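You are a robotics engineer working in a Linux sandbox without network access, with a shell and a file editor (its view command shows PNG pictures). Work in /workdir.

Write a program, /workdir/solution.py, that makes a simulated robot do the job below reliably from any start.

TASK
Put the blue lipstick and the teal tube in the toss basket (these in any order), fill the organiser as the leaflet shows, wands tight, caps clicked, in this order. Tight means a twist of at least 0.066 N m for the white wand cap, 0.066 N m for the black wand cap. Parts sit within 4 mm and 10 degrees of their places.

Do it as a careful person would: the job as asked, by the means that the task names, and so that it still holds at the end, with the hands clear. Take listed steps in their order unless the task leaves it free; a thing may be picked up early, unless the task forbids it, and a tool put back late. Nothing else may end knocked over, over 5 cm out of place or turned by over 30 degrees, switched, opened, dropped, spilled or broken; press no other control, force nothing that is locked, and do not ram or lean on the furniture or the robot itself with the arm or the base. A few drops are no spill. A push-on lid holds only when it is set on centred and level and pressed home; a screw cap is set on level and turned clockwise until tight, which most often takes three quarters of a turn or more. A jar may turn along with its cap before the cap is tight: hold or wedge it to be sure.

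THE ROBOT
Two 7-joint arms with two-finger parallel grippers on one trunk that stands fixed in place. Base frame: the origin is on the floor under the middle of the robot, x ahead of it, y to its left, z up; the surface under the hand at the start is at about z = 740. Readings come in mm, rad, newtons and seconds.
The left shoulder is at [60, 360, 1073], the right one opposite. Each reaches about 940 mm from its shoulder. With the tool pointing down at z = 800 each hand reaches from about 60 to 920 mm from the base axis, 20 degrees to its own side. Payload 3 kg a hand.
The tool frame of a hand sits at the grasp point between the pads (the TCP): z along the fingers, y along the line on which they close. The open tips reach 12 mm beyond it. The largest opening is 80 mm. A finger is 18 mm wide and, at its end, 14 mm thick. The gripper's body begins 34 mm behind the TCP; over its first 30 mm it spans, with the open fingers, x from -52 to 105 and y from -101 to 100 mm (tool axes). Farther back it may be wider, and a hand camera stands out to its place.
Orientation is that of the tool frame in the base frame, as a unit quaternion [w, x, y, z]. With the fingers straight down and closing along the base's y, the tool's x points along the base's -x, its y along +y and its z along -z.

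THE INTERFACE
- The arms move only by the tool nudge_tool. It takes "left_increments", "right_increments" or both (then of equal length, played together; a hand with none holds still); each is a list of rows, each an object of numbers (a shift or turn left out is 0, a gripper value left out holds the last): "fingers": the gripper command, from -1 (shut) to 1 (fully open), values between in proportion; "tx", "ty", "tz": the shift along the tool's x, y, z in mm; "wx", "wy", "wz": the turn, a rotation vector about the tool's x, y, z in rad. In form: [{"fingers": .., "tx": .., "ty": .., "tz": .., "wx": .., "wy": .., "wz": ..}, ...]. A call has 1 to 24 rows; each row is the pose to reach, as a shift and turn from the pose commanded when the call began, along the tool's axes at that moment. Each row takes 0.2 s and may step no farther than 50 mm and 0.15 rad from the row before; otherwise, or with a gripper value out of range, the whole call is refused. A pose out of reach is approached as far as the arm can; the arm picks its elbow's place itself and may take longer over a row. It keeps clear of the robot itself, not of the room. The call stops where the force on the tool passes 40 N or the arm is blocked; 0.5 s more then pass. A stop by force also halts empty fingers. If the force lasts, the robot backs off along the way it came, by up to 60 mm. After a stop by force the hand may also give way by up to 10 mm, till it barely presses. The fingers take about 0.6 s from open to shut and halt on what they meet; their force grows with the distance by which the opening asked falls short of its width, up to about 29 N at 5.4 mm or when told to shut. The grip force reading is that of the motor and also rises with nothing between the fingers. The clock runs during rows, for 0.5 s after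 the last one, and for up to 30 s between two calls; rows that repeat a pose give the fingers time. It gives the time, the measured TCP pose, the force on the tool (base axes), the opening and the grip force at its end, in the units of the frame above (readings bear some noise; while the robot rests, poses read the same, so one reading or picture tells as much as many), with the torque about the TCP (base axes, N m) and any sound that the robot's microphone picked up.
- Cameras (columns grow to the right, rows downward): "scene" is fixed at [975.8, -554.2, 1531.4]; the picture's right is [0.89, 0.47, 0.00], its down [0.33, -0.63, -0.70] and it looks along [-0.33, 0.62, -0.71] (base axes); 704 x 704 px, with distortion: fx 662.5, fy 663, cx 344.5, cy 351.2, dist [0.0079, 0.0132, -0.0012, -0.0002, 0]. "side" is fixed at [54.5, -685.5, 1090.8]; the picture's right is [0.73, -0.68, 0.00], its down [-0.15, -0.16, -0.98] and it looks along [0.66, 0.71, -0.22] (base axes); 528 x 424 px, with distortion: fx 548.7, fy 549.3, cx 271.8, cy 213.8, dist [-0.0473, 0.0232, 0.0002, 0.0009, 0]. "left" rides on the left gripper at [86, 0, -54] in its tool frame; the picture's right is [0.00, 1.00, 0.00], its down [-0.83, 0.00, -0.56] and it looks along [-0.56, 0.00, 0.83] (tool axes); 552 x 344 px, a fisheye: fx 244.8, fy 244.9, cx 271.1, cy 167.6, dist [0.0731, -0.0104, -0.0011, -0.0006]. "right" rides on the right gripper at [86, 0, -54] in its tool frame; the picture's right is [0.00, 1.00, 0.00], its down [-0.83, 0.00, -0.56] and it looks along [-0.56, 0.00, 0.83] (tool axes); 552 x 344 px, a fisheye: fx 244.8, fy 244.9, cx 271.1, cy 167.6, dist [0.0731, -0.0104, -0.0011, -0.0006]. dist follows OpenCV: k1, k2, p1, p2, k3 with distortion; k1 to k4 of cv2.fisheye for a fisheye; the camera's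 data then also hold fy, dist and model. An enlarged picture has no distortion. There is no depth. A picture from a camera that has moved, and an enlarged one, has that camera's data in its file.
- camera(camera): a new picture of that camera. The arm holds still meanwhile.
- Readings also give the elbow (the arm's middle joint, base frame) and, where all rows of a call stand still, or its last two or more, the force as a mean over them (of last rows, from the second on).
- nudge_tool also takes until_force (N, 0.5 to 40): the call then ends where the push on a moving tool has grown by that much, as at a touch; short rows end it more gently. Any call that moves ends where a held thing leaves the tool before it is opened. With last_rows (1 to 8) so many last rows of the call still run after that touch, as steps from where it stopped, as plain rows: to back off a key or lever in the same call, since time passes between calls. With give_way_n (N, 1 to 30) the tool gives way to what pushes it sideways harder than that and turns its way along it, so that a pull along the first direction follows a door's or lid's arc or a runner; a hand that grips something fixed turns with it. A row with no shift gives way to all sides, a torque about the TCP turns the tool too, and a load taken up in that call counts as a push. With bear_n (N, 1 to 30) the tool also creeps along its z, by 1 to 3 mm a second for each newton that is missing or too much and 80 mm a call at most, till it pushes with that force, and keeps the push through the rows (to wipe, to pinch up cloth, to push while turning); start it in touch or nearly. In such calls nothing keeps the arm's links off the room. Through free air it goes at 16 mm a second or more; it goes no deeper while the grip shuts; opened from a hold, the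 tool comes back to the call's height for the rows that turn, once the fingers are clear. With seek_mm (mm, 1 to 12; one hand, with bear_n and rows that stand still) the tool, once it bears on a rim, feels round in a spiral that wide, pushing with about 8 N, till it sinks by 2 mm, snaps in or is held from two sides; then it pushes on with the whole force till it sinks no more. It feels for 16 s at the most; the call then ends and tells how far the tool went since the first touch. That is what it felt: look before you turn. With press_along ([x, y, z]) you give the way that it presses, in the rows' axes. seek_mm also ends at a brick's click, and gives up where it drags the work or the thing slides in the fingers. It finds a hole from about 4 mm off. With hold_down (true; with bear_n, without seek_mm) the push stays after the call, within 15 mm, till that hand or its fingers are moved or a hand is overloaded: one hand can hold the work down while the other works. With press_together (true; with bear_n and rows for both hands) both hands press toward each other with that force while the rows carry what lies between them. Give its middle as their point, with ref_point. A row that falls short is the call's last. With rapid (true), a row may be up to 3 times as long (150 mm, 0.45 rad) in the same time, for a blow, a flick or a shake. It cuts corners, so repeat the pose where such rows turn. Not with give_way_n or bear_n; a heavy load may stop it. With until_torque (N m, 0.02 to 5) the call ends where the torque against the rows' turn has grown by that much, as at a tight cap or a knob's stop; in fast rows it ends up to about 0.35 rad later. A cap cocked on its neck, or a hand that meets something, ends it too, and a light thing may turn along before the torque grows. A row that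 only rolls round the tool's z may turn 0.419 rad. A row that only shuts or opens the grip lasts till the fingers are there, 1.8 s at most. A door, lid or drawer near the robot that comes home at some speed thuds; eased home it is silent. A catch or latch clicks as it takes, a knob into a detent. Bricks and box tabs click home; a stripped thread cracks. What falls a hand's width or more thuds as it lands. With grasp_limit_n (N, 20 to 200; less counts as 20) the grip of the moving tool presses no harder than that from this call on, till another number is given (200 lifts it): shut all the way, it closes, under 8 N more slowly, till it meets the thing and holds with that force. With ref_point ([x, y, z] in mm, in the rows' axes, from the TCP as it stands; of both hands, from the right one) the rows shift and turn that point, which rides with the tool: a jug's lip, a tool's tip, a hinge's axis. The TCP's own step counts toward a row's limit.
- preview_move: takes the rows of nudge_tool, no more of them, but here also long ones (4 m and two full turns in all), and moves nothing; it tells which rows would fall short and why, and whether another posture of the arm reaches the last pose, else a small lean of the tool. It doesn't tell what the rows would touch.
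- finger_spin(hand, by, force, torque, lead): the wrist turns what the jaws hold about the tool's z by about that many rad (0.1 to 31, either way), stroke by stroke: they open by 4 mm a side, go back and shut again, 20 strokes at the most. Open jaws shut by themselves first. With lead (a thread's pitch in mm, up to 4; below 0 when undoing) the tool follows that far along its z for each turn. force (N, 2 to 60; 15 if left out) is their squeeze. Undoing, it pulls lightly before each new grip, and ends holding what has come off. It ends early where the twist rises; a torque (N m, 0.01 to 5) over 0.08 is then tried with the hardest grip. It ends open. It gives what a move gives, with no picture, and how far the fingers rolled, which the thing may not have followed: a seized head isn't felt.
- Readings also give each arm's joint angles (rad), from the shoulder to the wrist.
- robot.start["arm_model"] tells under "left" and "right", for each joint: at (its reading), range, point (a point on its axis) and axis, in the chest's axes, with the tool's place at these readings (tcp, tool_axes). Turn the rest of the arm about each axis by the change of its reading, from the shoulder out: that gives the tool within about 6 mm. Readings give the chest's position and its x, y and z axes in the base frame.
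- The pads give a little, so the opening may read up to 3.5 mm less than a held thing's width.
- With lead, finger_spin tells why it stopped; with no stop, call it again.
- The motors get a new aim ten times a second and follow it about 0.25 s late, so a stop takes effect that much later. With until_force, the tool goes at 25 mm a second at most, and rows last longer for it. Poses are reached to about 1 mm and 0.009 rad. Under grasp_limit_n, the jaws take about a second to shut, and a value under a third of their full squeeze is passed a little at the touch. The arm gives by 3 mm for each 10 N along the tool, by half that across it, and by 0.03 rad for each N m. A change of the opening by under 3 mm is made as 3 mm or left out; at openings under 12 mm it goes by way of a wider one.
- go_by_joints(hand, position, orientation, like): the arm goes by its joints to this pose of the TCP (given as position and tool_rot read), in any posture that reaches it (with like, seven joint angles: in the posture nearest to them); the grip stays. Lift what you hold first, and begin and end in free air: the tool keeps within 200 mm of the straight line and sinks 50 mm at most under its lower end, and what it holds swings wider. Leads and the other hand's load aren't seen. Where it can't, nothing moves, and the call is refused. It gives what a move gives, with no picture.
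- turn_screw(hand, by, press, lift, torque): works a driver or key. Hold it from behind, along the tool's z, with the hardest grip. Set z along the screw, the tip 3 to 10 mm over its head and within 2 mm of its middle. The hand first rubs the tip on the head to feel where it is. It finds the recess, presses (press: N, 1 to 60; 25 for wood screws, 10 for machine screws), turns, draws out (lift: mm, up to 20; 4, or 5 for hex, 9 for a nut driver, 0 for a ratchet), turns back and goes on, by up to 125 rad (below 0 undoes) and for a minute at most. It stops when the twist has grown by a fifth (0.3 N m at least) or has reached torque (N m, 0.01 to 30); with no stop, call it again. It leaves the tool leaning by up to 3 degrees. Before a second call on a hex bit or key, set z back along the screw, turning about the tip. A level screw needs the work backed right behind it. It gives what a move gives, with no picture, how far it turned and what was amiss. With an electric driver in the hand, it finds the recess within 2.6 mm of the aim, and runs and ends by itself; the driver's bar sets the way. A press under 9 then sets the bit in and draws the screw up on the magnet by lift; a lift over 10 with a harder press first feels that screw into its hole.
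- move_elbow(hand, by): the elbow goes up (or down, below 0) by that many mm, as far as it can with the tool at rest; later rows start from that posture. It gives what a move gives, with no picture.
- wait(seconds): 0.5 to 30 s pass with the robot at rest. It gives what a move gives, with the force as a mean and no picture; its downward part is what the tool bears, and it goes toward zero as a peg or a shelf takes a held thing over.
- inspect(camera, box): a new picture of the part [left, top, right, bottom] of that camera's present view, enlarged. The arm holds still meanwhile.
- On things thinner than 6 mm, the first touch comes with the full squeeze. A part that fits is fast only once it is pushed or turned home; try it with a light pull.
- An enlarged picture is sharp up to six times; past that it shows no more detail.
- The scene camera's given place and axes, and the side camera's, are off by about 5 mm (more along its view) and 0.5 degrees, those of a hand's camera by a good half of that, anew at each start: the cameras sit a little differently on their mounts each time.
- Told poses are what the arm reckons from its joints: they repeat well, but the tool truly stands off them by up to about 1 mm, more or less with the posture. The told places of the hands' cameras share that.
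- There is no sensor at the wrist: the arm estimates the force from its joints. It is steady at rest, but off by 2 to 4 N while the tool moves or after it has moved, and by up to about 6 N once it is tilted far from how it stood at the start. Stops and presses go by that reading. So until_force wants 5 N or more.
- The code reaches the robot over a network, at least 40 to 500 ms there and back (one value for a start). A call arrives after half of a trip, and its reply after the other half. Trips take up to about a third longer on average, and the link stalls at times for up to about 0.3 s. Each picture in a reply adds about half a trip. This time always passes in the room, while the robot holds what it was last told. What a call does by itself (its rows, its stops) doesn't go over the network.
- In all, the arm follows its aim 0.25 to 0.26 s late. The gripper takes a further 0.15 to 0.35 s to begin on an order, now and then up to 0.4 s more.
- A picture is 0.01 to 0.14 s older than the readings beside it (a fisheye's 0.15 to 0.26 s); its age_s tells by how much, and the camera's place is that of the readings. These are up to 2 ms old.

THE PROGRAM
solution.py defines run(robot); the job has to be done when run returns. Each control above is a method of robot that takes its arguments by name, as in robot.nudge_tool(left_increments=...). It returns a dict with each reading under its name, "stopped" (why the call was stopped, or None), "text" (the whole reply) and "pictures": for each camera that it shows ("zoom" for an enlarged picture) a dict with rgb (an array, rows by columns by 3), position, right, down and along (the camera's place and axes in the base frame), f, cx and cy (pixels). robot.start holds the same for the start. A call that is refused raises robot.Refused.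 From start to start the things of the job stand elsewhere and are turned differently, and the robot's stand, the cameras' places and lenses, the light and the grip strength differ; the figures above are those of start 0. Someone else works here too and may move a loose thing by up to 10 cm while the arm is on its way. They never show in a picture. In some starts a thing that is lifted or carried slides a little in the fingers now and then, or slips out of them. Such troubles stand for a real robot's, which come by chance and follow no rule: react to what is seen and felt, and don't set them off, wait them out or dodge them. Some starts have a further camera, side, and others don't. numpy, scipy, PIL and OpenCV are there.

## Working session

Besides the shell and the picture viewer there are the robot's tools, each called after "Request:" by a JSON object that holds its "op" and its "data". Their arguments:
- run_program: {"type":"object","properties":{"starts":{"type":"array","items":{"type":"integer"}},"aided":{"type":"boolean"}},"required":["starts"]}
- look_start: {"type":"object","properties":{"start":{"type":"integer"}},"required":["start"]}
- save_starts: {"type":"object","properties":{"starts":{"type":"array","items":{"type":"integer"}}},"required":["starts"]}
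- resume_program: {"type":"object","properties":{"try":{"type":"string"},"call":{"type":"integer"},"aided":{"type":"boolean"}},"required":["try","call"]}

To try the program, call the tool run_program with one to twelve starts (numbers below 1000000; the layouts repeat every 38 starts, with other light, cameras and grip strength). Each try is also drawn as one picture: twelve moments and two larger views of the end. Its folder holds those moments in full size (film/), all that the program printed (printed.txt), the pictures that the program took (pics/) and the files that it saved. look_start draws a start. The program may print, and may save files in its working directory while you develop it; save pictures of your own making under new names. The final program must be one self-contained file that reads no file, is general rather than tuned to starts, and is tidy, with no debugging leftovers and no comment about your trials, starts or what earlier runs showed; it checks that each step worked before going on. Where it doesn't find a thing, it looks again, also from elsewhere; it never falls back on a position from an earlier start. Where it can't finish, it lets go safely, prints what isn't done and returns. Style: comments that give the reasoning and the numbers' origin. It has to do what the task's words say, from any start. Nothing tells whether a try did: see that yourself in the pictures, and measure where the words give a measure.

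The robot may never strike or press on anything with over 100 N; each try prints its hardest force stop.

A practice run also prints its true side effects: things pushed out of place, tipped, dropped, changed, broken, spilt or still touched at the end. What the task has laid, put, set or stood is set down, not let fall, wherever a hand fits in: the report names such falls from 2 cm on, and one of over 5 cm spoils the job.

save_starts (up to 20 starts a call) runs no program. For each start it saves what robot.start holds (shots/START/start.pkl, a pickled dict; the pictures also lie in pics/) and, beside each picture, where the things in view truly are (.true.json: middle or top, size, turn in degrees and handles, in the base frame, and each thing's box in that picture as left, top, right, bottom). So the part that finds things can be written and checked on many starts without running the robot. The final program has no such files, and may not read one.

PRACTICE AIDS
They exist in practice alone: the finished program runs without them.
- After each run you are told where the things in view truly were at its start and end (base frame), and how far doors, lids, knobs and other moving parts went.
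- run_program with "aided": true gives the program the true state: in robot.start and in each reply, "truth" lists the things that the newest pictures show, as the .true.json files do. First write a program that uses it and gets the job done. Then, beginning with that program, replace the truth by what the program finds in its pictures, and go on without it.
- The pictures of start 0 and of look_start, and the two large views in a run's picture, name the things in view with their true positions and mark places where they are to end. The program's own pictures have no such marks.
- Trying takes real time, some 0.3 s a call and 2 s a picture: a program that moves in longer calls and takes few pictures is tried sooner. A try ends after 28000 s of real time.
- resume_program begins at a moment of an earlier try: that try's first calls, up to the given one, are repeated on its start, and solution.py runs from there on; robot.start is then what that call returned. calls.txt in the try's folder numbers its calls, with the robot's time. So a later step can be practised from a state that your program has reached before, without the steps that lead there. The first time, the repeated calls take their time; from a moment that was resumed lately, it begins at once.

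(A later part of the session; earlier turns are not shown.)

```bash
cd /workdir && cut -c1-190 runs/016_start4/log.txt | tail -75 | head -62
```

```text
    #285 examine_load white wand cap q 0.84 shift [-0.7  1.9 -0.4] lean 0.7 err [-0.3  1.1 -0.8] dyaw -1 ttilt 0
    #285 examine pink lip cream q 0.65 shift [0.2 0.  0. ] lean 0.0 err [-0.5  1.4 -0. ] dyaw 8 ttilt 0
      #286 r 7 rows   [698.2, 76.1, 905.7] F [-0.4, 0.8, -0.1] M 0.05 gap 18.4 
    #289 examine_load white wand cap q 0.83 shift [-0.1  0.2  0.4] lean 0.4 err [-0.3  1.1 -0.7] dyaw -0 ttilt 1
    #289 examine_load white wand cap q 0.83 shift [-0.1 -1.1 -0.2] lean 1.8 err [-0.3  1.4 -1.2] dyaw -0 ttilt 1
    #289 examine pink lip cream q 0.61 shift [-0.1 -0.9 -0. ] lean 0.0 err [-0.5  0.6 -0. ] dyaw 2 ttilt 0
      #290 r 9 rows   [698.2, 77.0, 905.8] F [1.2, 1.7, -0.2] M -0.05 gap 18.4 
      #291 r 1 rows {'until_force': 6}  [699.3, 75.4, 902.9] F [-1.6, 1.1, 0.3] M 0.02 gap 18.1 
      #292 r 1 rows {'until_force': 6}  [698.3, 76.0, 901.2] F [0.2, 0.3, 0.4] M 0.01 gap 18.1 
      #293 r 1 rows {'until_force': 6}  [698.5, 75.5, 898.6] F [-0.9, 1.1, 1.4] M -0.02 gap 18.1 
      #294 r 1 rows {'until_force': 6}  [698.9, 76.8, 895.9] F [-0.1, 0.6, 1.5] M -0.01 gap 18.1 
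      #295 r 1 rows {'until_force': 6}  [699.0, 75.3, 893.4] F [-1.1, 2.6, 0.9] M -0.04 gap 18.1 
      #296 r 1 rows {'until_force': 6}  [698.5, 76.6, 891.1] F [-1.9, 1.7, 1.7] M -0.1 gap 18.1 
      #297 r 1 rows {'until_force': 6}  [698.8, 75.6, 888.8] F [-1.8, 1.2, 1.3] M -0.08 gap 18.1 
      #298 r 1 rows {'until_force': 6}  [698.9, 75.6, 885.4] F [0.3, 0.8, 2.5] M -0.16 gap 18.1 
      #299 r 1 rows {'until_force': 6}  [698.5, 76.6, 883.3] F [-0.5, 0.1, 0.6] M -0.06 gap 18.1 
      #300 r 1 rows {'until_force': 6}  [698.6, 75.7, 881.2] F [0.1, 1.0, 1.8] M -0.02 gap 18.1 
      #301 r 1 rows {'until_force': 6}  [698.6, 75.6, 878.8] F [-1.3, 0.7, 1.9] M -0.05 gap 18.1 
      #302 r 1 rows {'until_force': 6}  [698.6, 76.7, 875.8] F [-0.1, 1.2, 0.6] M -0.15 gap 18.1 
      #303 r 12 rows {'until_force': 6}  [698.8, 76.1, 845.4] F [-0.3, 1.3, 2.2] M -0.02 gap 18.4 ['stopped in row 12 (right hand): the force on the tool changed by as much as was asked; the
  lower (0, 0) above -0.7 tip off [0.1 0.1] yaw 100 tilt -1 err [-1.1  0.7 -0. ] dyaw -1 ttilt 1
      #304 r 3 rows  f=-0.39 [698.9, 75.4, 845.3] F [0.4, 0.6, 1.4] M -0.01 gap 24.3 
      #305 r 4 rows   [699.1, 75.4, 879.8] F [-0.5, 0.9, -0.7] M -0.14 gap 24.3 
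    #308 examine white wand cap q 0.64 shift [ 1.2 -1.8 -0. ] lean 0.0 err [-0.2 -0.1  0.7] dyaw 0 ttilt 0
  stroke left [698.8  74.9 849.7] yaw -79 tilt -0 cost 3.8 90
      #309 l 3 rows  f=-0.32 [331.8, 500.8, 1029.5] F [1.4, 0.5, -0.8] M 0.04 gap 27.5 
      #310 r 24 rows   [331.0, -500.6, 1030.4] F [-1.6, 2.6, 0.4] M -0.02 gap 24.3 
      #311 l 21 rows   [698.9, 74.9, 876.8] F [1.8, 1.6, 0.2] M 0.06 gap 27.5 
    #314 examine white wand cap q 0.76 shift [ 0.3  1.1 -0. ] lean 0.0 err [0.1 1.  0.7] dyaw -0 ttilt 0
      #315 l 1 rows   [698.2, 75.9, 874.9] F [1.8, 1.3, 0.2] M -0.16 gap 27.5 
      #316 l 6 rows {'until_force': 8}  [699.4, 76.1, 849.9] F [2.1, 2.3, -1.3] M 0.07 gap 27.5 
      #317 l 3 rows {'grasp_limit_n': 200} f=-1.00 [699.4, 76.1, 850.0] F [2.2, 2.3, -1.0] M 0.07 gap 18.1 
      #319 l 6 rows {'until_torque': 0.2}  [699.3, 76.0, 849.8] F [0.5, 1.4, 2.3] M -0.07 gap 18.1 
      #320 l 6 rows {'until_torque': 0.2}  [700.1, 77.1, 849.7] F [-0.3, 1.3, 3.8] M -0.02 gap 18.1 
      #321 l 6 rows {'until_torque': 0.2}  [698.9, 75.5, 849.6] F [1.4, 1.8, 3.6] M 0.02 gap 18.1 
      #322 l 6 rows {'until_torque': 0.2}  [699.2, 75.7, 849.4] F [0.7, 1.6, 6.4] M -0.09 gap 18.1 
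      #323 l 6 rows {'until_torque': 0.2}  [699.2, 75.5, 849.3] F [1.5, 2.0, 6.1] M -0.09 gap 18.1 
      #324 l 3 rows  f=-0.40 [699.1, 75.6, 849.3] F [0.3, 1.2, -0.2] M -0.09 gap 24.3 
      #325 l 3 rows   [698.2, 75.6, 876.3] F [-0.2, 1.3, 1.0] M -0.12 gap 24.3 
    #328 examine white wand cap q 0.80 shift [ 0.2  0.4 -0. ] lean 0.0 err [ 1.2 -0.5  0.2] dyaw -0 ttilt 0
  stroke left [699.2  75.5 849.2] yaw 11 tilt -0 cost 2.6 180
      #329 l 3 rows  f=-0.32 [698.2, 75.6, 876.0] F [-0.1, 1.1, 1.3] M -0.12 gap 27.3 
      #330 l 24 rows   [699.3, 75.0, 901.5] F [-0.2, -1.0, 0.1] M -0.03 gap 27.3 
      #331 l 5 rows   [699.7, 76.1, 876.3] F [-0.1, 0.8, 0.1] M -0.04 gap 27.3 
    #333 examine white wand cap q 0.77 shift [-2.   0.1 -0. ] lean 0.0 err [-0.8 -0.3  0.2] dyaw 1 ttilt 0
      #334 l 1 rows   [696.8, 75.9, 874.1] F [-0.5, 0.5, 0.7] M 0.03 gap 27.3 
      #335 l 5 rows {'until_force': 8}  [697.3, 75.6, 859.2] F [0.3, 0.7, 0.3] M -0.07 gap 27.3 ['stopped in row 5 (left hand): the force on the tool changed by as much as was asked; the com
  TROUBLE #335 a move was stopped: stopped in row 5 (left hand): the force on the tool changed by as much as was asked; the commanded pose now lies on the row's line, as far along as the too
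Traceback (most recent call last):
  File "solution.py", line 1400, in run
    try: _run(spy)
         ~~~~^^^^^
  File "solution.py", line 1331, in run
    Job(robot).work()
    ~~~~~~~~~~~~~~~^^
  File "solution.py", line 1324, in work
    self.bring(name)
    ~~~~~~~~~~^^^^^^
  File "solution.py", line 1372, in g
    r=f(*a,**k)
  File "solution.py", line 1316, in bring
    self.tighten(name)
```

```bash
cd /workdir && cat src/a_things.py src/d_arm.py
```

```text
"""Sort the lip cosmetics: toss two, and fill the organiser as its leaflet shows.

The hand cameras do all the seeing. A survey finds the things by their colours, and the gold
frames of the organiser calibrate the cameras' mounts. Before every grip and every insertion
the edges of a solid model are fitted to a close picture. A planner picks the hand, its yaw and
its tilt by reach and clearance. Things are lowered by touch, and each step is checked.

Lengths are mm and angles degrees unless said otherwise; positions are in the base frame.
"""
import functools
import itertools
import math
from collections import namedtuple

import cv2
import numpy as np
from scipy.optimize import least_squares
from scipy.spatial import cKDTree
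from scipy.spatial.transform import Rotation

TABLE = 740.0
X, Y, Z = np.eye(3)
HANDS = ('left', 'right')


class Trouble(Exception):
    """A step did not work; the text says what was seen or felt."""


def turn(axis, degrees):
    return Rotation.from_rotvec(np.asarray(axis) * math.radians(degrees)).as_matrix()


def unit(v):
    return v / (np.linalg.norm(v, axis=-1, keepdims=True) + 1e-9)


def wrap(angle, period=360):
    return (angle + period / 2) % period - period / 2


def bearing(v):
    return math.degrees(math.atan2(v[1], v[0]))


def table_grid(xs, ys, height=0.0):
    x, y = np.meshgrid(xs, ys, indexing='ij')
    return np.stack([x, y, np.full(x.shape, TABLE + height)], -1)


# ----------------------------------------------------------------------------- the things
# A thing is a stack of parts along its own z. A part runs from height z0 to z1; its section
# is a rounded rectangle with the half sizes `foot` at z0 and `head` at z1. `rims` names the
# rims that make a sharp edge in a picture: 'f' the foot, 'b' and 'n' the back and the near half
# of the head. All sizes were measured in close pictures.
Part = namedtuple('Part', 'z0 z1 foot head corner rims')
BEVEL = 0.3  # upper rims are rounded, which draws their outline in by this much
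# `bands` are (height, radius, colour) on its side, `grips` the heights at which the TCP may
# take it, `width` what the pads meet there, `period` the turn after which it looks the same.
Kind = namedtuple('Kind', 'parts bands grips width period')


def rod(z0, z1, radius, rims):
    return Part(z0, z1, (radius, radius), (radius, radius), radius, rims)


def bar(z0, z1, half, corner, rims):
    return Part(z0, z1, (half, half), (half, half), corner, rims)


def open_lipstick(case, sleeve, top=68):
    """Taken by its sleeve, so that the pads never touch the soft bullet."""
    parts = [rod(0.6, 32, 9.9, 'fb'), rod(32, 54, 7.6, 'b'), rod(54, top, 6.1, 'f')]
    bands = [(8, 10, case), (24, 10, case), (44, 8, sleeve), (57, 4, 'bullet')]
    return Kind(parts, bands, (53, 58), 15.2, 0)


def lipstick_cap(colour):
    return Kind([rod(0, 44, 9.9, 'fb')], [(h, 10, colour) for h in (7, 22, 38)], (39, 43, 48), 20, 0)


def open_bottle(colour):
    """The glass is hard to see, so the model is the cream inside it, the shoulder and the neck."""
    parts = [bar(6, 58, 8.3, 2.7, 'fb'), bar(57.2, 58, 9.7, 2.5, 'bn'), rod(57, 66, 3.8, 'fb')]
    return Kind(parts, [(h, 8, colour) for h in (12, 25, 38, 52)], (53, 57, 62), 19, 90)


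def sealed_bottle(colour, cap):
    parts = [bar(6, 56.5, 8.2, 2.5, 'f'), bar(56.5, 98, 9.5, 3, 'fbn')]
    bands = [(12, 8, colour), (26, 8, colour), (42, 8, colour), (72, 9, cap), (90, 9, cap)]
    return Kind(parts, bands, (90, 94), 19, 90)


def wand(colour):
    parts = [rod(0, 12, 1.8, 'f'), rod(12, 46, 1.25, ''), bar(46, 86, 9.5, 3, 'fbn')]
    return Kind(parts, [(62, 9, colour), (72, 9, colour), (82, 9, colour)], (80, 83), 19, 90)


KINDS = {
    'blue lipstick': open_lipstick('blue', 'gold', top=60),
    'teal tube': Kind([rod(0, 18, 9.5, 'f'), Part(18, 82, (9, 9), (13.3, 0.7), 9, 'fb')],
                      [(24, 8, 'teal'), (45, 5, 'teal'), (68, 2, 'teal')], (58,), 12, 180),
    'pink lip cream': open_bottle('pink'),
    'purple lip cream': open_bottle('purple'),
    'orange lip cream': sealed_bottle('orange', 'gold'),
    'brown lip cream': sealed_bottle('brown', 'silver'),
    'white wand cap': wand('white'),
    'black wand cap': wand('black'),
    'gold lipstick': open_lipstick('gold', 'silver'),
    'black lipstick': open_lipstick('black', 'gold'),
    'red lipstick': open_lipstick('red', 'gold'),
    'green lipstick': Kind([rod(0, 76, 9.9, 'fb')], [(h, 10, 'green') for h in (8, 20, 52, 68)], (70, 74), 20, 0),
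    'gold cap': lipstick_cap('gold'),
    'black cap': lipstick_cap('black'),
    'red cap': lipstick_cap('red'),
    'organiser': Kind([Part(0, 30, (90, 50), (90, 50), 2, '')], [], (), 0, 360),
    'basket': Kind([Part(0, 54, (56, 33), (66, 42.5), 13, 'fbn')], [], (), 0, 180),
    'stand': Kind([Part(0, 58, (39, 18), (39, 18), 1, 'fbn')], [], (), 0, 360),
}

# The leaflet, read from the organiser's front (the side marked KEEP, its -y): the cell of each
# thing in the organiser's frame, and what goes on what.
CELLS = {'pink lip cream': (-60, 26), 'orange lip cream': (-20, 26),
         'purple lip cream': (20, 26), 'brown lip cream': (60, 26),
         'gold lipstick': (-60, -20), 'black lipstick': (-20, -20),
         'red lipstick': (20, -20), 'green lipstick': (60, -20)}
WANDS = {'white wand cap': 'pink lip cream', 'black wand cap': 'purple lip cream'}
CAPS = {'gold cap': 'gold lipstick', 'black cap': 'black lipstick', 'red cap': 'red lipstick'}
TOSS = ('blue lipstick', 'teal tube')
LOOSE = (*TOSS, *CELLS, *CAPS)
CELL_FLOOR = 10.0    # above the organiser's underside
FRAME_HALF = 13.6    # from a cell's middle to the middle of the 2 mm gold line round it
WAND_HOLES = {'white wand cap': (-22.5, 0, 12), 'black wand cap': (22.5, 0, 12)}  # tips in the stand


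def section(half, corner, count):
    """Evenly spaced points round a rounded rectangle."""
    corner = min(corner, *half)
    angles = (np.arange(65) + 0.5) * math.pi / 32
    ring = np.stack([np.cos(angles), np.sin(angles)], 1)
    ring = np.sign(ring) * (np.array(half) - corner) + corner * ring
    run = np.r_[0, np.cumsum(np.linalg.norm(np.diff(ring, axis=0), axis=1))]
    at = np.arange(count) * run[-1] / count
    return np.stack([np.interp(at, run, ring[:, 0]), np.interp(at, run, ring[:, 1])], 1)


class Body:
    """A thing at a place: `foot` is the middle of its underside, `axes` holds its x, y, z."""

    def __init__(self, name, foot, axes=np.eye(3)):
        self.name, self.kind = name, KINDS[name]
        self.foot, self.axes = np.array(foot, float), np.array(axes, float)
        self.height = self.kind.parts[-1].z1
        self.yaw = bearing(self.axes[:, 0])
        self.lean = math.degrees(math.acos(np.clip(self.axes[2, 2], -1, 1)))

    def point(self, local):
        return self.foot + np.asarray(local, float) @ self.axes.T

    def local(self, points):
        return (np.asarray(points, float) - self.foot) @ self.axes

    def moved(self, shift=np.zeros(3), rotation=np.eye(3), pivot=None):
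        pivot = self.foot if pivot is None else pivot
        return Body(self.name, pivot + rotation @ (self.foot - pivot) + shift, rotation @ self.axes)

    def distance(self, points):
        """From its surface, below zero inside."""
        p = self.local(points)
        nearest = np.inf
        for part in self.kind.parts:
            share = np.clip((p[..., 2:] - part.z0) / (part.z1 - part.z0), 0, 1)
            half = np.array(part.foot) * (1 - share) + np.array(part.head) * share
            corner = np.minimum(part.corner, half.min(-1))
            q = np.abs(p[..., :2]) - half + corner[..., None]
            side = np.linalg.norm(np.maximum(q, 0), axis=-1) + np.minimum(q.max(-1), 0) - corner
            end = np.maximum(part.z0 - p[..., 2], p[..., 2] - part.z1)
            outside = np.hypot(np.maximum(side, 0), np.maximum(end, 0))
            nearest = np.minimum(nearest, outside + np.minimum(np.maximum(side, end), 0))
        return nearest

    def hides(self, points, eye):
        """Which of the points it hides from the eye: each ray is walked where it passes near."""
        size = math.hypot(self.height / 2, max(math.hypot(*p.head) for p in self.kind.parts))
        rays, middle = unit(eye - points), self.point((0, 0, self.height / 2))
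        along = ((middle - points) * rays).sum(1)
        near = np.linalg.norm(points + along[:, None] * rays - middle, axis=1) < size
        steps = np.maximum(along[near, None] + np.linspace(-size, size, 60), 1.0)
        hidden = np.zeros(len(points), bool)
        hidden[near] = (self.distance(points[near, None] + steps[..., None] * rays[near, None]) < -0.45).any(1)
        return hidden

    def edges(self, eye):
        """Points on its rims and on its outline as seen from the eye, and their tangents."""
        points, tangents = [], []
        if self.name == 'organiser':
            for cell, side, along in itertools.product(CELLS.values(), (X, Y, -X, -Y), range(-9, 10, 3)):
                tangents.append(np.cross(Z, side))
                points.append(np.r_[cell, self.height] + FRAME_HALF * side + along * tangents[-1])
            return self.point(points), np.array(tangents) @ self.axes.T
        view = self.local(eye)[:2]
        for part in self.kind.parts:
            ends = []
            for z, half, bevel, back, near in ((part.z0, part.foot, 0, 'f', 'f'), (part.z1, part.head, BEVEL, 'b', 'n')):
                ring = np.c_[section(half, part.corner, 192), np.full(192, z)]
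                sight = ring[:, :2] - view
                aside = np.arctan2(sight[:, 0] * view[1] - sight[:, 1] * view[0], -sight @ view)
                ends.append(ring[[aside.argmin(), aside.argmax()]])
                along = unit(np.roll(ring, -1, 0) - np.roll(ring, 1, 0))
                outward = np.cross(along, Z)
                sharp = np.where((outward[:, :2] * sight).sum(1) < 0, near in part.rims, back in part.rims)
                sharp &= np.arange(192) % (4 if max(half) > 5 else 8) == 0
                points += list((ring - bevel * (Z + outward))[sharp])
                tangents += list(along[sharp])
            for low, high in zip(*ends):
                for share in np.linspace(0, 1, int((part.z1 - part.z0) / 2.5) + 3)[1:-1]:
                    points.append(low + share * (high - low))
                    tangents.append(unit(high - low))
        points, tangents = self.point(points), np.array(tangents) @ self.axes.T
        seen = ~self.hides(points, eye)
        return points[seen], tangents[seen]

    def skin(self):
        """Points on its surface, some 5 mm apart, for clearance checks. Bottles get their glass."""
        points = [(x, y, 30) for x in range(-80, 81, 10) for y in range(-40, 41, 10)] * (self.name == 'organiser')
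        for part in self.kind.parts:
            for share in np.linspace(0, 1, int((part.z1 - part.z0) / 8) + 2):
                half = np.array(part.foot) * (1 - share) + np.array(part.head) * share
                half = np.maximum(half, 9.5) if 'cream' in self.name and half[0] > 5 else half
                ring = section(half, part.corner, max(12, int(half.sum() * 0.8)))
                points += [(*p, part.z0 + share * (part.z1 - part.z0)) for p in ring]
        return self.point(points)


def hand_boxes(gap):
    """The hand as boxes (low corner, high corner) in tool axes: the sizes given for it, made
    finer from pictures of one hand taken by the other. The first six are the fingers."""
    finger = [((-9, 0, -5), (9, 14, 12)), ((-10, 0, -14), (10, 20, -5)), ((-11, 0, -34), (11, 27, -14))]
    boxes = [np.array(box) + Y * gap / 2 for box in finger]
    boxes += [np.sort(box * (1, -1, 1), axis=0) for box in boxes]
    boxes += [((-21, -101, -50), (21, 101, -34)), ((-26, -101, -75), (26, 101, -50)),
              ((-33, -101, -105), (33, 101, -75)),                                   # body
              ((-52, -25, -80), (-20, 25, -41)),                                     # box on its back
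              ((76, -17, -85), (106, 17, -47)), ((20, -13, -102), (90, 13, -66)),    # camera, stalk
              ((-62, -62, -280), (62, 62, -100))]                                    # wrist
    return np.array(boxes, float)


# ----------------------------------------------------------------------------- the arms
# The fingers point down. `yaw` turns the hand about the vertical (at 0 the camera is on the
# robot's side and the fingers close along y); it is not wrapped, as the wrist can't turn
# endlessly. `tilt` leans the fingers away from the camera's side, about the line they close on.
class Pose(namedtuple('Pose', 'position yaw tilt')):
    def axes(self):
        return turn(Z, self.yaw) @ np.diag([-1.0, 1, -1]) @ turn(Y, -self.tilt)

    def shifted(self, shift):
        return Pose(self.position + shift, self.yaw, self.tilt)

    def at_height(self, z):
        return self.shifted((z - self.position[2]) * Z)

    def towards(self, other, step=45, angle=7.5):
        """Poses on the way to the other; the steps keep under a row's 50 mm and 0.15 rad."""
        count = max(1, math.ceil(max(np.linalg.norm(other.position - self.position) / step,
                                     math.hypot(other.yaw - self.yaw, other.tilt - self.tilt) / angle)))
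        return [Pose(*(a + (b - a) * i / count for a, b in zip(self, other))) for i in range(1, count + 1)]


def holding(held, foot, yaw):
    """The pose at this yaw that has the held thing (a body in tool axes) upright at `foot`."""
    up = held.axes[:, 2]
    pose = Pose(foot, yaw, math.degrees(math.atan2(-up[0], -up[2])))
    return pose.shifted(-pose.axes @ held.foot)


def in_hand(name, grip, tilt, ahead=0.0):
    """An upright thing in tool axes, as a grip at that height and tilt leaves it. The pads reach
    past the TCP, so a tilted hand can also take a thing whose axis is a little `ahead` of it."""
    axes = Pose(None, 0, tilt).axes.T
    return Body(name, axes @ (ahead * X - grip * Z), axes)


class Arm:
    """One arm with its hand and its camera."""
    STRETCH = 712  # shoulder to wrist: 719 by the arm's model, less a margin from the straight elbow

    def __init__(self, robot, hand):
        self.robot, self.hand, self.side = robot, hand, 1 if hand == 'left' else -1
        start = robot.start
        self.shoulder = start['chest position'] + np.array(start['arm_model'][hand]['point'][0]) @ start['chest axes']
        self.home = Pose(np.array([330, 500 * self.side, 1030.0]), 0, 0)  # out of the other's way
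        self.pose, self.clicked = Pose(None, 0.0, 0.0), False
        self.read(start)
        self.held = None  # the thing in the fingers, as a body in tool axes
        self.mount, self.white = np.zeros(6), np.full(3, 150)
        self.lens = self.view(start['pictures'][hand])

    def read(self, reply):
        w, *xyz = reply[f'{self.hand}_tool_rot']
        self.axes = Rotation.from_quat([*xyz, w]).as_matrix()
        self.gap = reply[f'{self.hand}_finger_gap']
        yaw = self.pose.yaw + wrap(bearing(self.axes[:, 1]) - 90 - self.pose.yaw)
        tilt = math.degrees(math.atan2(-self.axes[2, 0], -self.axes[2, 2]))
        self.pose = Pose(np.array(reply[f'{self.hand}_position'], float), yaw, tilt)
        self.moment = reply[f'{self.hand}_moment'][2]  # about the vertical
        self.clicked |= 'snap' in reply['text']
        return reply

    def stretch(self, pose):
        """The wrist is 207 behind the TCP and 88 off the tool's axis, towards the shoulder."""
        line = pose.position - self.shoulder
        along = line @ pose.axes[:, 2]
        return math.hypot(along - 207, math.sqrt(max(line @ line - along ** 2, 0)) - 88)

    def twist(self, pose):
        """How far the last joint is from the middle of its range, which is 164 degrees either
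        way. That middle lies 45 degrees inward of the way the arm points."""
        return pose.yaw - bearing(pose.position - self.shoulder) + 45 * self.side

    def reaches(self, pose):
        """The limit on y keeps the hand off the other one at its home."""
        return abs(self.twist(pose)) < 158 and 260 < self.stretch(pose) < self.STRETCH and self.side * pose.position[1] > -270

    def send(self, shifts, turns, **options):
        """Shifts (base axes) and turns (tool axes) are counted from the measured pose, so each
        move also takes out what the one before it missed."""
        rows = [dict(zip(('tx', 'ty', 'tz', 'wx', 'wy', 'wz'), map(float, (*shift @ self.axes, *rotation))))
                for shift, rotation in zip(shifts, turns)]
        return self.read(self.robot.nudge_tool(**{f'{self.hand}_increments': rows}, **options))

    def follow(self, poses, **options):
        """Goes through the poses, in calls of at most 24 rows and less than half a turn."""
        while True:
            poses = self.pose.towards(poses[0]) + poses[1:]
            rows = list(itertools.takewhile(lambda p: abs(p.yaw - self.pose.yaw) < 165, poses[:24]))
            reply = self.send([p.position - self.pose.position for p in rows],
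                              [Rotation.from_matrix(self.axes.T @ p.axes).as_rotvec() for p in rows], **options)
            poses = poses[len(rows):]
            if reply['stopped'] or not poses:
                return reply

    def go(self, pose, step=45, angle=7.5, **options):
        return self.follow(self.pose.towards(pose, step, angle), **options)

    def slide(self, shift, step, **options):
        """A straight move that leaves the orientation alone."""
        count = min(24, int(np.linalg.norm(shift) / step) + 1)
        return self.send([shift * (i + 1) / count for i in range(count)], np.zeros((count, 3)), **options)

    def set_gap(self, gap, **options):
        rows = [{'fingers': gap / 40 - 1}, {}, {}]
        return self.read(self.robot.nudge_tool(**{f'{self.hand}_increments': rows}, **options))

    def settle(self):
        """A picture is older than the pose told with it, so the arm must have come to rest."""
        for _ in range(8):
            before = self.pose.position
            reply = self.read(self.robot.wait(seconds=0.5))
            if np.linalg.norm(self.pose.position - before) < 0.25:
                break
        return reply

    def view(self, picture):
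        return View(picture, (self.pose.position, self.axes, self.gap), self.white, self.mount)

    def look(self):
        self.settle()
        return self.view(self.robot.camera(camera=self.hand)['pictures'][self.hand])

    def zoom(self, points, margin=12):
        """An enlarged picture of the points; a box under a sixth of the picture adds no detail."""
        self.settle()
        self.lens.remount(self.mount)
        pixels = self.lens.project(self.lens.tool[0] + (points - self.pose.position) @ self.axes @ self.lens.tool[1].T)
        size = np.array(self.lens.rgb.shape[1::-1])
        pixels = np.clip(pixels, 0, size)
        half = int(np.clip(np.ptp(pixels, axis=0).max() / 2 + margin, size[0] / 12, size[1] / 2 - 1))
        u, v = np.clip((pixels.min(0) + pixels.max(0)) / 2, half, size - half).astype(int).tolist()
        box = [u - half, v - half, u + half, v + half]
        return self.view(self.robot.inspect(camera=self.hand, box=box)['pictures']['zoom'])

    def load(self):
        """The held thing in the base frame."""
        return Body(self.held.name, self.pose.position + self.axes @ self.held.foot, self.axes @ self.held.axes)

    def hold(self, body):
        self.held = Body(body.name, (body.foot - self.pose.position) @ self.axes, self.axes.T @ body.axes)
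```

```bash
cd /workdir && cat src/e_plan.py
```

```text
# ----------------------------------------------------------------------------- planning
# Where a thing is to go: the name of what takes it (None for the table), the place of its
# foot, its yaw (None if any will do), and the height of its foot as it enters.
Goal = namedtuple('Goal', 'base foot yaw entry')
Plan = namedtuple('Plan', 'cost arm pose')
NO_PLAN = Plan(math.inf, None, None)
TILTS = (0, 10, -10, 20, -20, 25, -25, 30, -30, 35, -35, 40, -40, 47, -47)
EYE = np.array([86, 0, -54])  # the hand camera in tool axes
RELEASE = 5                   # the fingers open this much wider than the thing to let it go
SEAT = 15.7                   # a wand's tip over its bottle's foot, when set on but not screwed
SCREW_GRIP = 84               # high on the cap, so that only the fingers' slim ends pass its neighbours


def cheapest(plans):
    return min((NO_PLAN, *plans), key=lambda plan: plan.cost)


def opening(body, pose):
    """The gap that clears the thing by 5 mm a side."""
    return np.ptp(body.skin @ pose.axes[:, 1]) + 10


def clearances(pose, boxes, points):
    """The distance of each box (tool axes) from the points and from the table."""
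    low = np.minimum(boxes[:, 0] * pose.axes[2], boxes[:, 1] * pose.axes[2]).sum(1) + pose.position[2]
    points = points[points[:, 2] > low.min() - 30]
    local = (points - pose.position) @ pose.axes
    local = local[((local > boxes[:, 0].min(0) - 30) & (local < boxes[:, 1].max(0) + 30)).all(1), None]
    out = np.maximum(boxes[:, 0] - local, local - boxes[:, 1])
    distance = np.sqrt((np.maximum(out, 0) ** 2).sum(2)) + np.minimum(out.max(2), 0)
    return np.minimum(distance.min(0, initial=30), low - TABLE)


class Room:
    """What is known of the table, and the choice of poses and ways on it."""

    def __init__(self, arms):
        self.arms = arms
        self.things = {}  # name: body, for all that is not in a hand
        self.bases = {}   # name: the name of what it stands in or on
        self.leaflet = None
        self.sheet = self.clutter = self.clear = np.zeros((0, 3))

    def update(self, body):
        """Notes a thing's new place; what stands in or on it goes along."""
        old, self.things[body.name] = self.things.get(body.name), body
        for name in [name for name, base in self.bases.items() if base == body.name]:
            self.update(self.things[name].moved(body.foot - old.foot, turn(Z, body.yaw - old.yaw) if
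                                                body.name in ('organiser', 'basket', 'stand') else np.eye(3), old.foot))

    def others(self, *names):
        return [body for body in self.things.values() if body.name not in names]

    def obstacles(self, *names):
        return np.vstack([self.sheet] + [body.skin for body in self.others(*names)])

    def goal(self, name):
        if name in TOSS:
            basket = self.things['basket']
            return Goal('basket', basket.point((48 * TOSS.index(name) - 24, 0, 2)), None, TABLE + basket.height)
        if name in CELLS:
            organiser = self.things['organiser']
            return Goal('organiser', organiser.point((*CELLS[name], CELL_FLOOR)),
                        organiser.yaw if KINDS[name].period else None, organiser.foot[2] + organiser.height)
        base = self.things[WANDS.get(name) or CAPS[name]]
        if name in WANDS:
            return Goal(base.name, base.point(SEAT * Z), None, base.foot[2] + base.height)
        return Goal(base.name, base.point(base.kind.parts[0].z1 * Z), None, base.foot[2] + base.height)

    def cost(self, arm, pose, gap, points, watched):
        """Infinite if the pose is out of reach or the hand would touch something; else it grows
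        as clearance and reach run short, or if the camera's sight of `watched` is blocked.
        The hand comes straight down, so only its lowest pose needs to be checked."""
        if not (arm.reaches(pose) and arm.reaches(pose.shifted(110 * Z))):
            return math.inf
        boxes = hand_boxes(gap)
        room = clearances(pose, boxes, points)
        fingers, rest = room[:6].min(), room[6:].min()
        if fingers < 0.5 or rest < 2.5:
            return math.inf
        sight = pose.position + pose.axes @ EYE + 35 * Z - watched
        along = np.clip((points - watched) @ sight / (sight @ sight), 0.1, 1)
        blocked = np.linalg.norm(points - watched - along[:, None] * sight, axis=1).min(initial=6) < 6
        clutter = clearances(pose, boxes, self.clutter).min()  # its hull is too big, so it only counts against
        return (2 * math.exp(-fingers / 3) + 3 * math.exp(-rest / 6) + 2 * math.exp(-max(clutter, -10) / 10)
                + 1.5 * math.exp((arm.stretch(pose) - arm.STRETCH) / 20) + 0.5 * blocked
                + abs(pose.tilt) / 100 + (arm.twist(pose) / 180) ** 4)

    def nearby(self, point, *names):
        points = self.obstacles(*names)
        return points[np.linalg.norm((points - point)[:, :2], axis=1) < 260]

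    def best_pick(self, arm, body, held):
        """A thing with flats is best taken on them. Up to 25 degrees askew it turns as the jaws
        shut; the tube is round enough to be taken from any side."""
        period, points, plans = body.kind.period, self.nearby(body.foot, body.name), []
        for t in range(-360, 361, 10) if period != 90 else np.arange(-360, 361, 11.25):
            skew = abs(wrap(t, period)) if period else 0
            if skew < 25 or period == 180:
                pose = holding(held, body.foot, body.yaw + t)
                cost = self.cost(arm, pose, opening(body, pose), points, body.point(0.6 * body.height * Z))
                plans.append(Plan(cost + min(2.5, (skew / 15) ** 2), arm, pose))
        return cheapest(plans)

    def best_place(self, arm, held, goal):
        points = self.nearby(goal.foot, held.name)
        yaws = range(-270, 270, 10) if goal.yaw is None else goal.yaw + np.arange(-360, 361, 90)
        watched = np.r_[goal.foot[:2], goal.entry + 12]
        return cheapest(Plan(self.cost(arm, pose, held.kind.width + RELEASE, points, watched), arm, pose)
                        for pose in (holding(held, goal.foot, yaw) for yaw in yaws))

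    def best_grip(self, body, goal):
        """The pick that costs least together with the placing it leads to."""
        best = NO_PLAN
        for short, grip, tilt, arm in itertools.product((0, 7), body.kind.grips, TILTS, self.arms):
            if tilt < -20 and goal.base not in (None, 'basket'):
                continue  # the thing would hide its own foot and the hole from the camera
            held = in_hand(body.name, grip, tilt, short * tilt / 45)
            cost = 0.3 * body.kind.grips.index(grip) ** 2 + short / 7
            if cost + abs(tilt) / 50 < best.cost:
                cost += self.best_place(arm, held, goal).cost
            if cost + abs(tilt) / 50 < best.cost:
                pick = self.best_pick(arm, body, held)
                best = cheapest([best, pick._replace(cost=pick.cost + cost)])
        return best

    def route(self, name):
        """The next leg for a thing, as (goal, grip). It goes by way of a free spot on the table
        where one grip doesn't suit both ends, or one arm doesn't reach both."""
        body, goal = self.things[name], self.goal(name)
        direct = self.best_grip(body, goal)
        if direct.cost > 3 and name not in WANDS:
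            spot = self.free_spot(name)
            first = self.best_grip(body, spot)
            if first.cost + self.best_grip(Body(name, spot.foot), goal).cost + 1 < direct.cost:
                return spot, first
        if not direct.arm:
            raise Trouble(f'no hand has the room and the reach for the {name}')
        return goal, direct

    def best_stroke(self, cap):
        """Where to begin a clockwise sweep about a wand's axis, and its angle: half a turn if the
        hand is clear and in reach all the way, else a quarter. 20 degrees are kept to turn back."""
        points, best = self.nearby(cap.foot, cap.name, WANDS[cap.name]), (NO_PLAN, 0)
        for sweep, tilt, arm, yaw in itertools.product((180, 90), (0, 10, 20, 30, 40), self.arms,
                                                       cap.yaw + np.arange(-360, 361, 90)):
            held, cost = in_hand(cap.name, SCREW_GRIP, tilt), 0
            for t in range(-20, sweep + 1, 10):
                if cost < best[0].cost:
                    pose = holding(held, cap.foot, yaw - t)
                    gap = cap.kind.width + RELEASE
                    cost = max(cost, self.cost(arm, pose, gap, points, pose.position + 50 * Z) + 180 / sweep)
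            if cost < best[0].cost:
                best = Plan(cost, arm, holding(held, cap.foot, yaw)), sweep
        return best

    def lookout(self, body, arms):
        """A pose, above everything, from which a hand camera sees the thing from close."""
        watched, points = body.point(body.height / 2 * Z), self.nearby(body.foot, body.name)
        poses = [Pose(watched, yaw, tilt) for yaw in range(-180, 181, 30) for tilt in (0, 20, 35)]
        poses = [pose.shifted(pose.axes[:, 2] * (TABLE + 150 - watched[2]) / pose.axes[2, 2]) for pose in poses]
        return cheapest(Plan(self.cost(arm, pose, 40, points, watched) + arms.index(arm), arm, pose)
                        for arm in arms for pose in poses)

    def free_spot(self, name):
        """A goal on the open table, within easy reach of both arms."""
        points = np.vstack([self.obstacles(name)[::4], self.clutter])
        spots = self.clear[::3]
        room = cKDTree(points[:, :2]).query(spots[:, :2])[0]
        reach = np.max([np.linalg.norm((spots - arm.shoulder)[:, :2], axis=1) for arm in self.arms], 0)
        if not len(spots) or room.max() < 45:
            raise Trouble('there is no free spot on the table')
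        return Goal(None, spots[np.argmax(np.minimum(room, 120) - 0.3 * reach)], None, TABLE)

    def way(self, arm, goal):
        """Poses up, across and down: as low as passes everything by 20 mm, and drawn back towards
        the shoulder if there is no room to turn the hand where it is."""
        boxes, start = hand_boxes(arm.gap), arm.pose
        if arm.held:
            boxes = np.vstack([boxes, [[arm.held.skin.min(0), arm.held.skin.max(0)]]])
        points, lowest = self.obstacles(), max(start.position[2], goal.position[2])
        best = -math.inf, None
        for back, rise in sorted(itertools.product((0, 60, 140), range(0, 200, 25)), key=sum):
            ends = [pose.at_height(lowest + rise) for pose in (start, goal)]
            drawn = [pose.shifted(back * unit((arm.shoulder - pose.position) * (1, 1, 0))) for pose in ends]
            corners = [ends[0], *drawn, ends[1]] if back else ends
            across = [pose for a, b in zip(corners, corners[1:]) for pose in a.towards(b, 20, 10)]
            room = min(20, 3 * (arm.STRETCH + 14 - max(map(arm.stretch, across))))
            for pose in across:
                if room > best[0]:
                    room = min(room, clearances(pose, boxes, points).min(),
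                               max(8, clearances(pose, boxes, self.clutter).min()))
            if room > best[0]:
                best = room, [start, *corners, goal]
            if room >= 20:
                break
        if best[0] < 3:
            raise Trouble('there is no clear way for the hand')
        # The arm cuts corners, so each is held for one more row.
        return [pose for a, b in zip(best[1], best[1][1:]) for pose in a.towards(b) + [b]]
```

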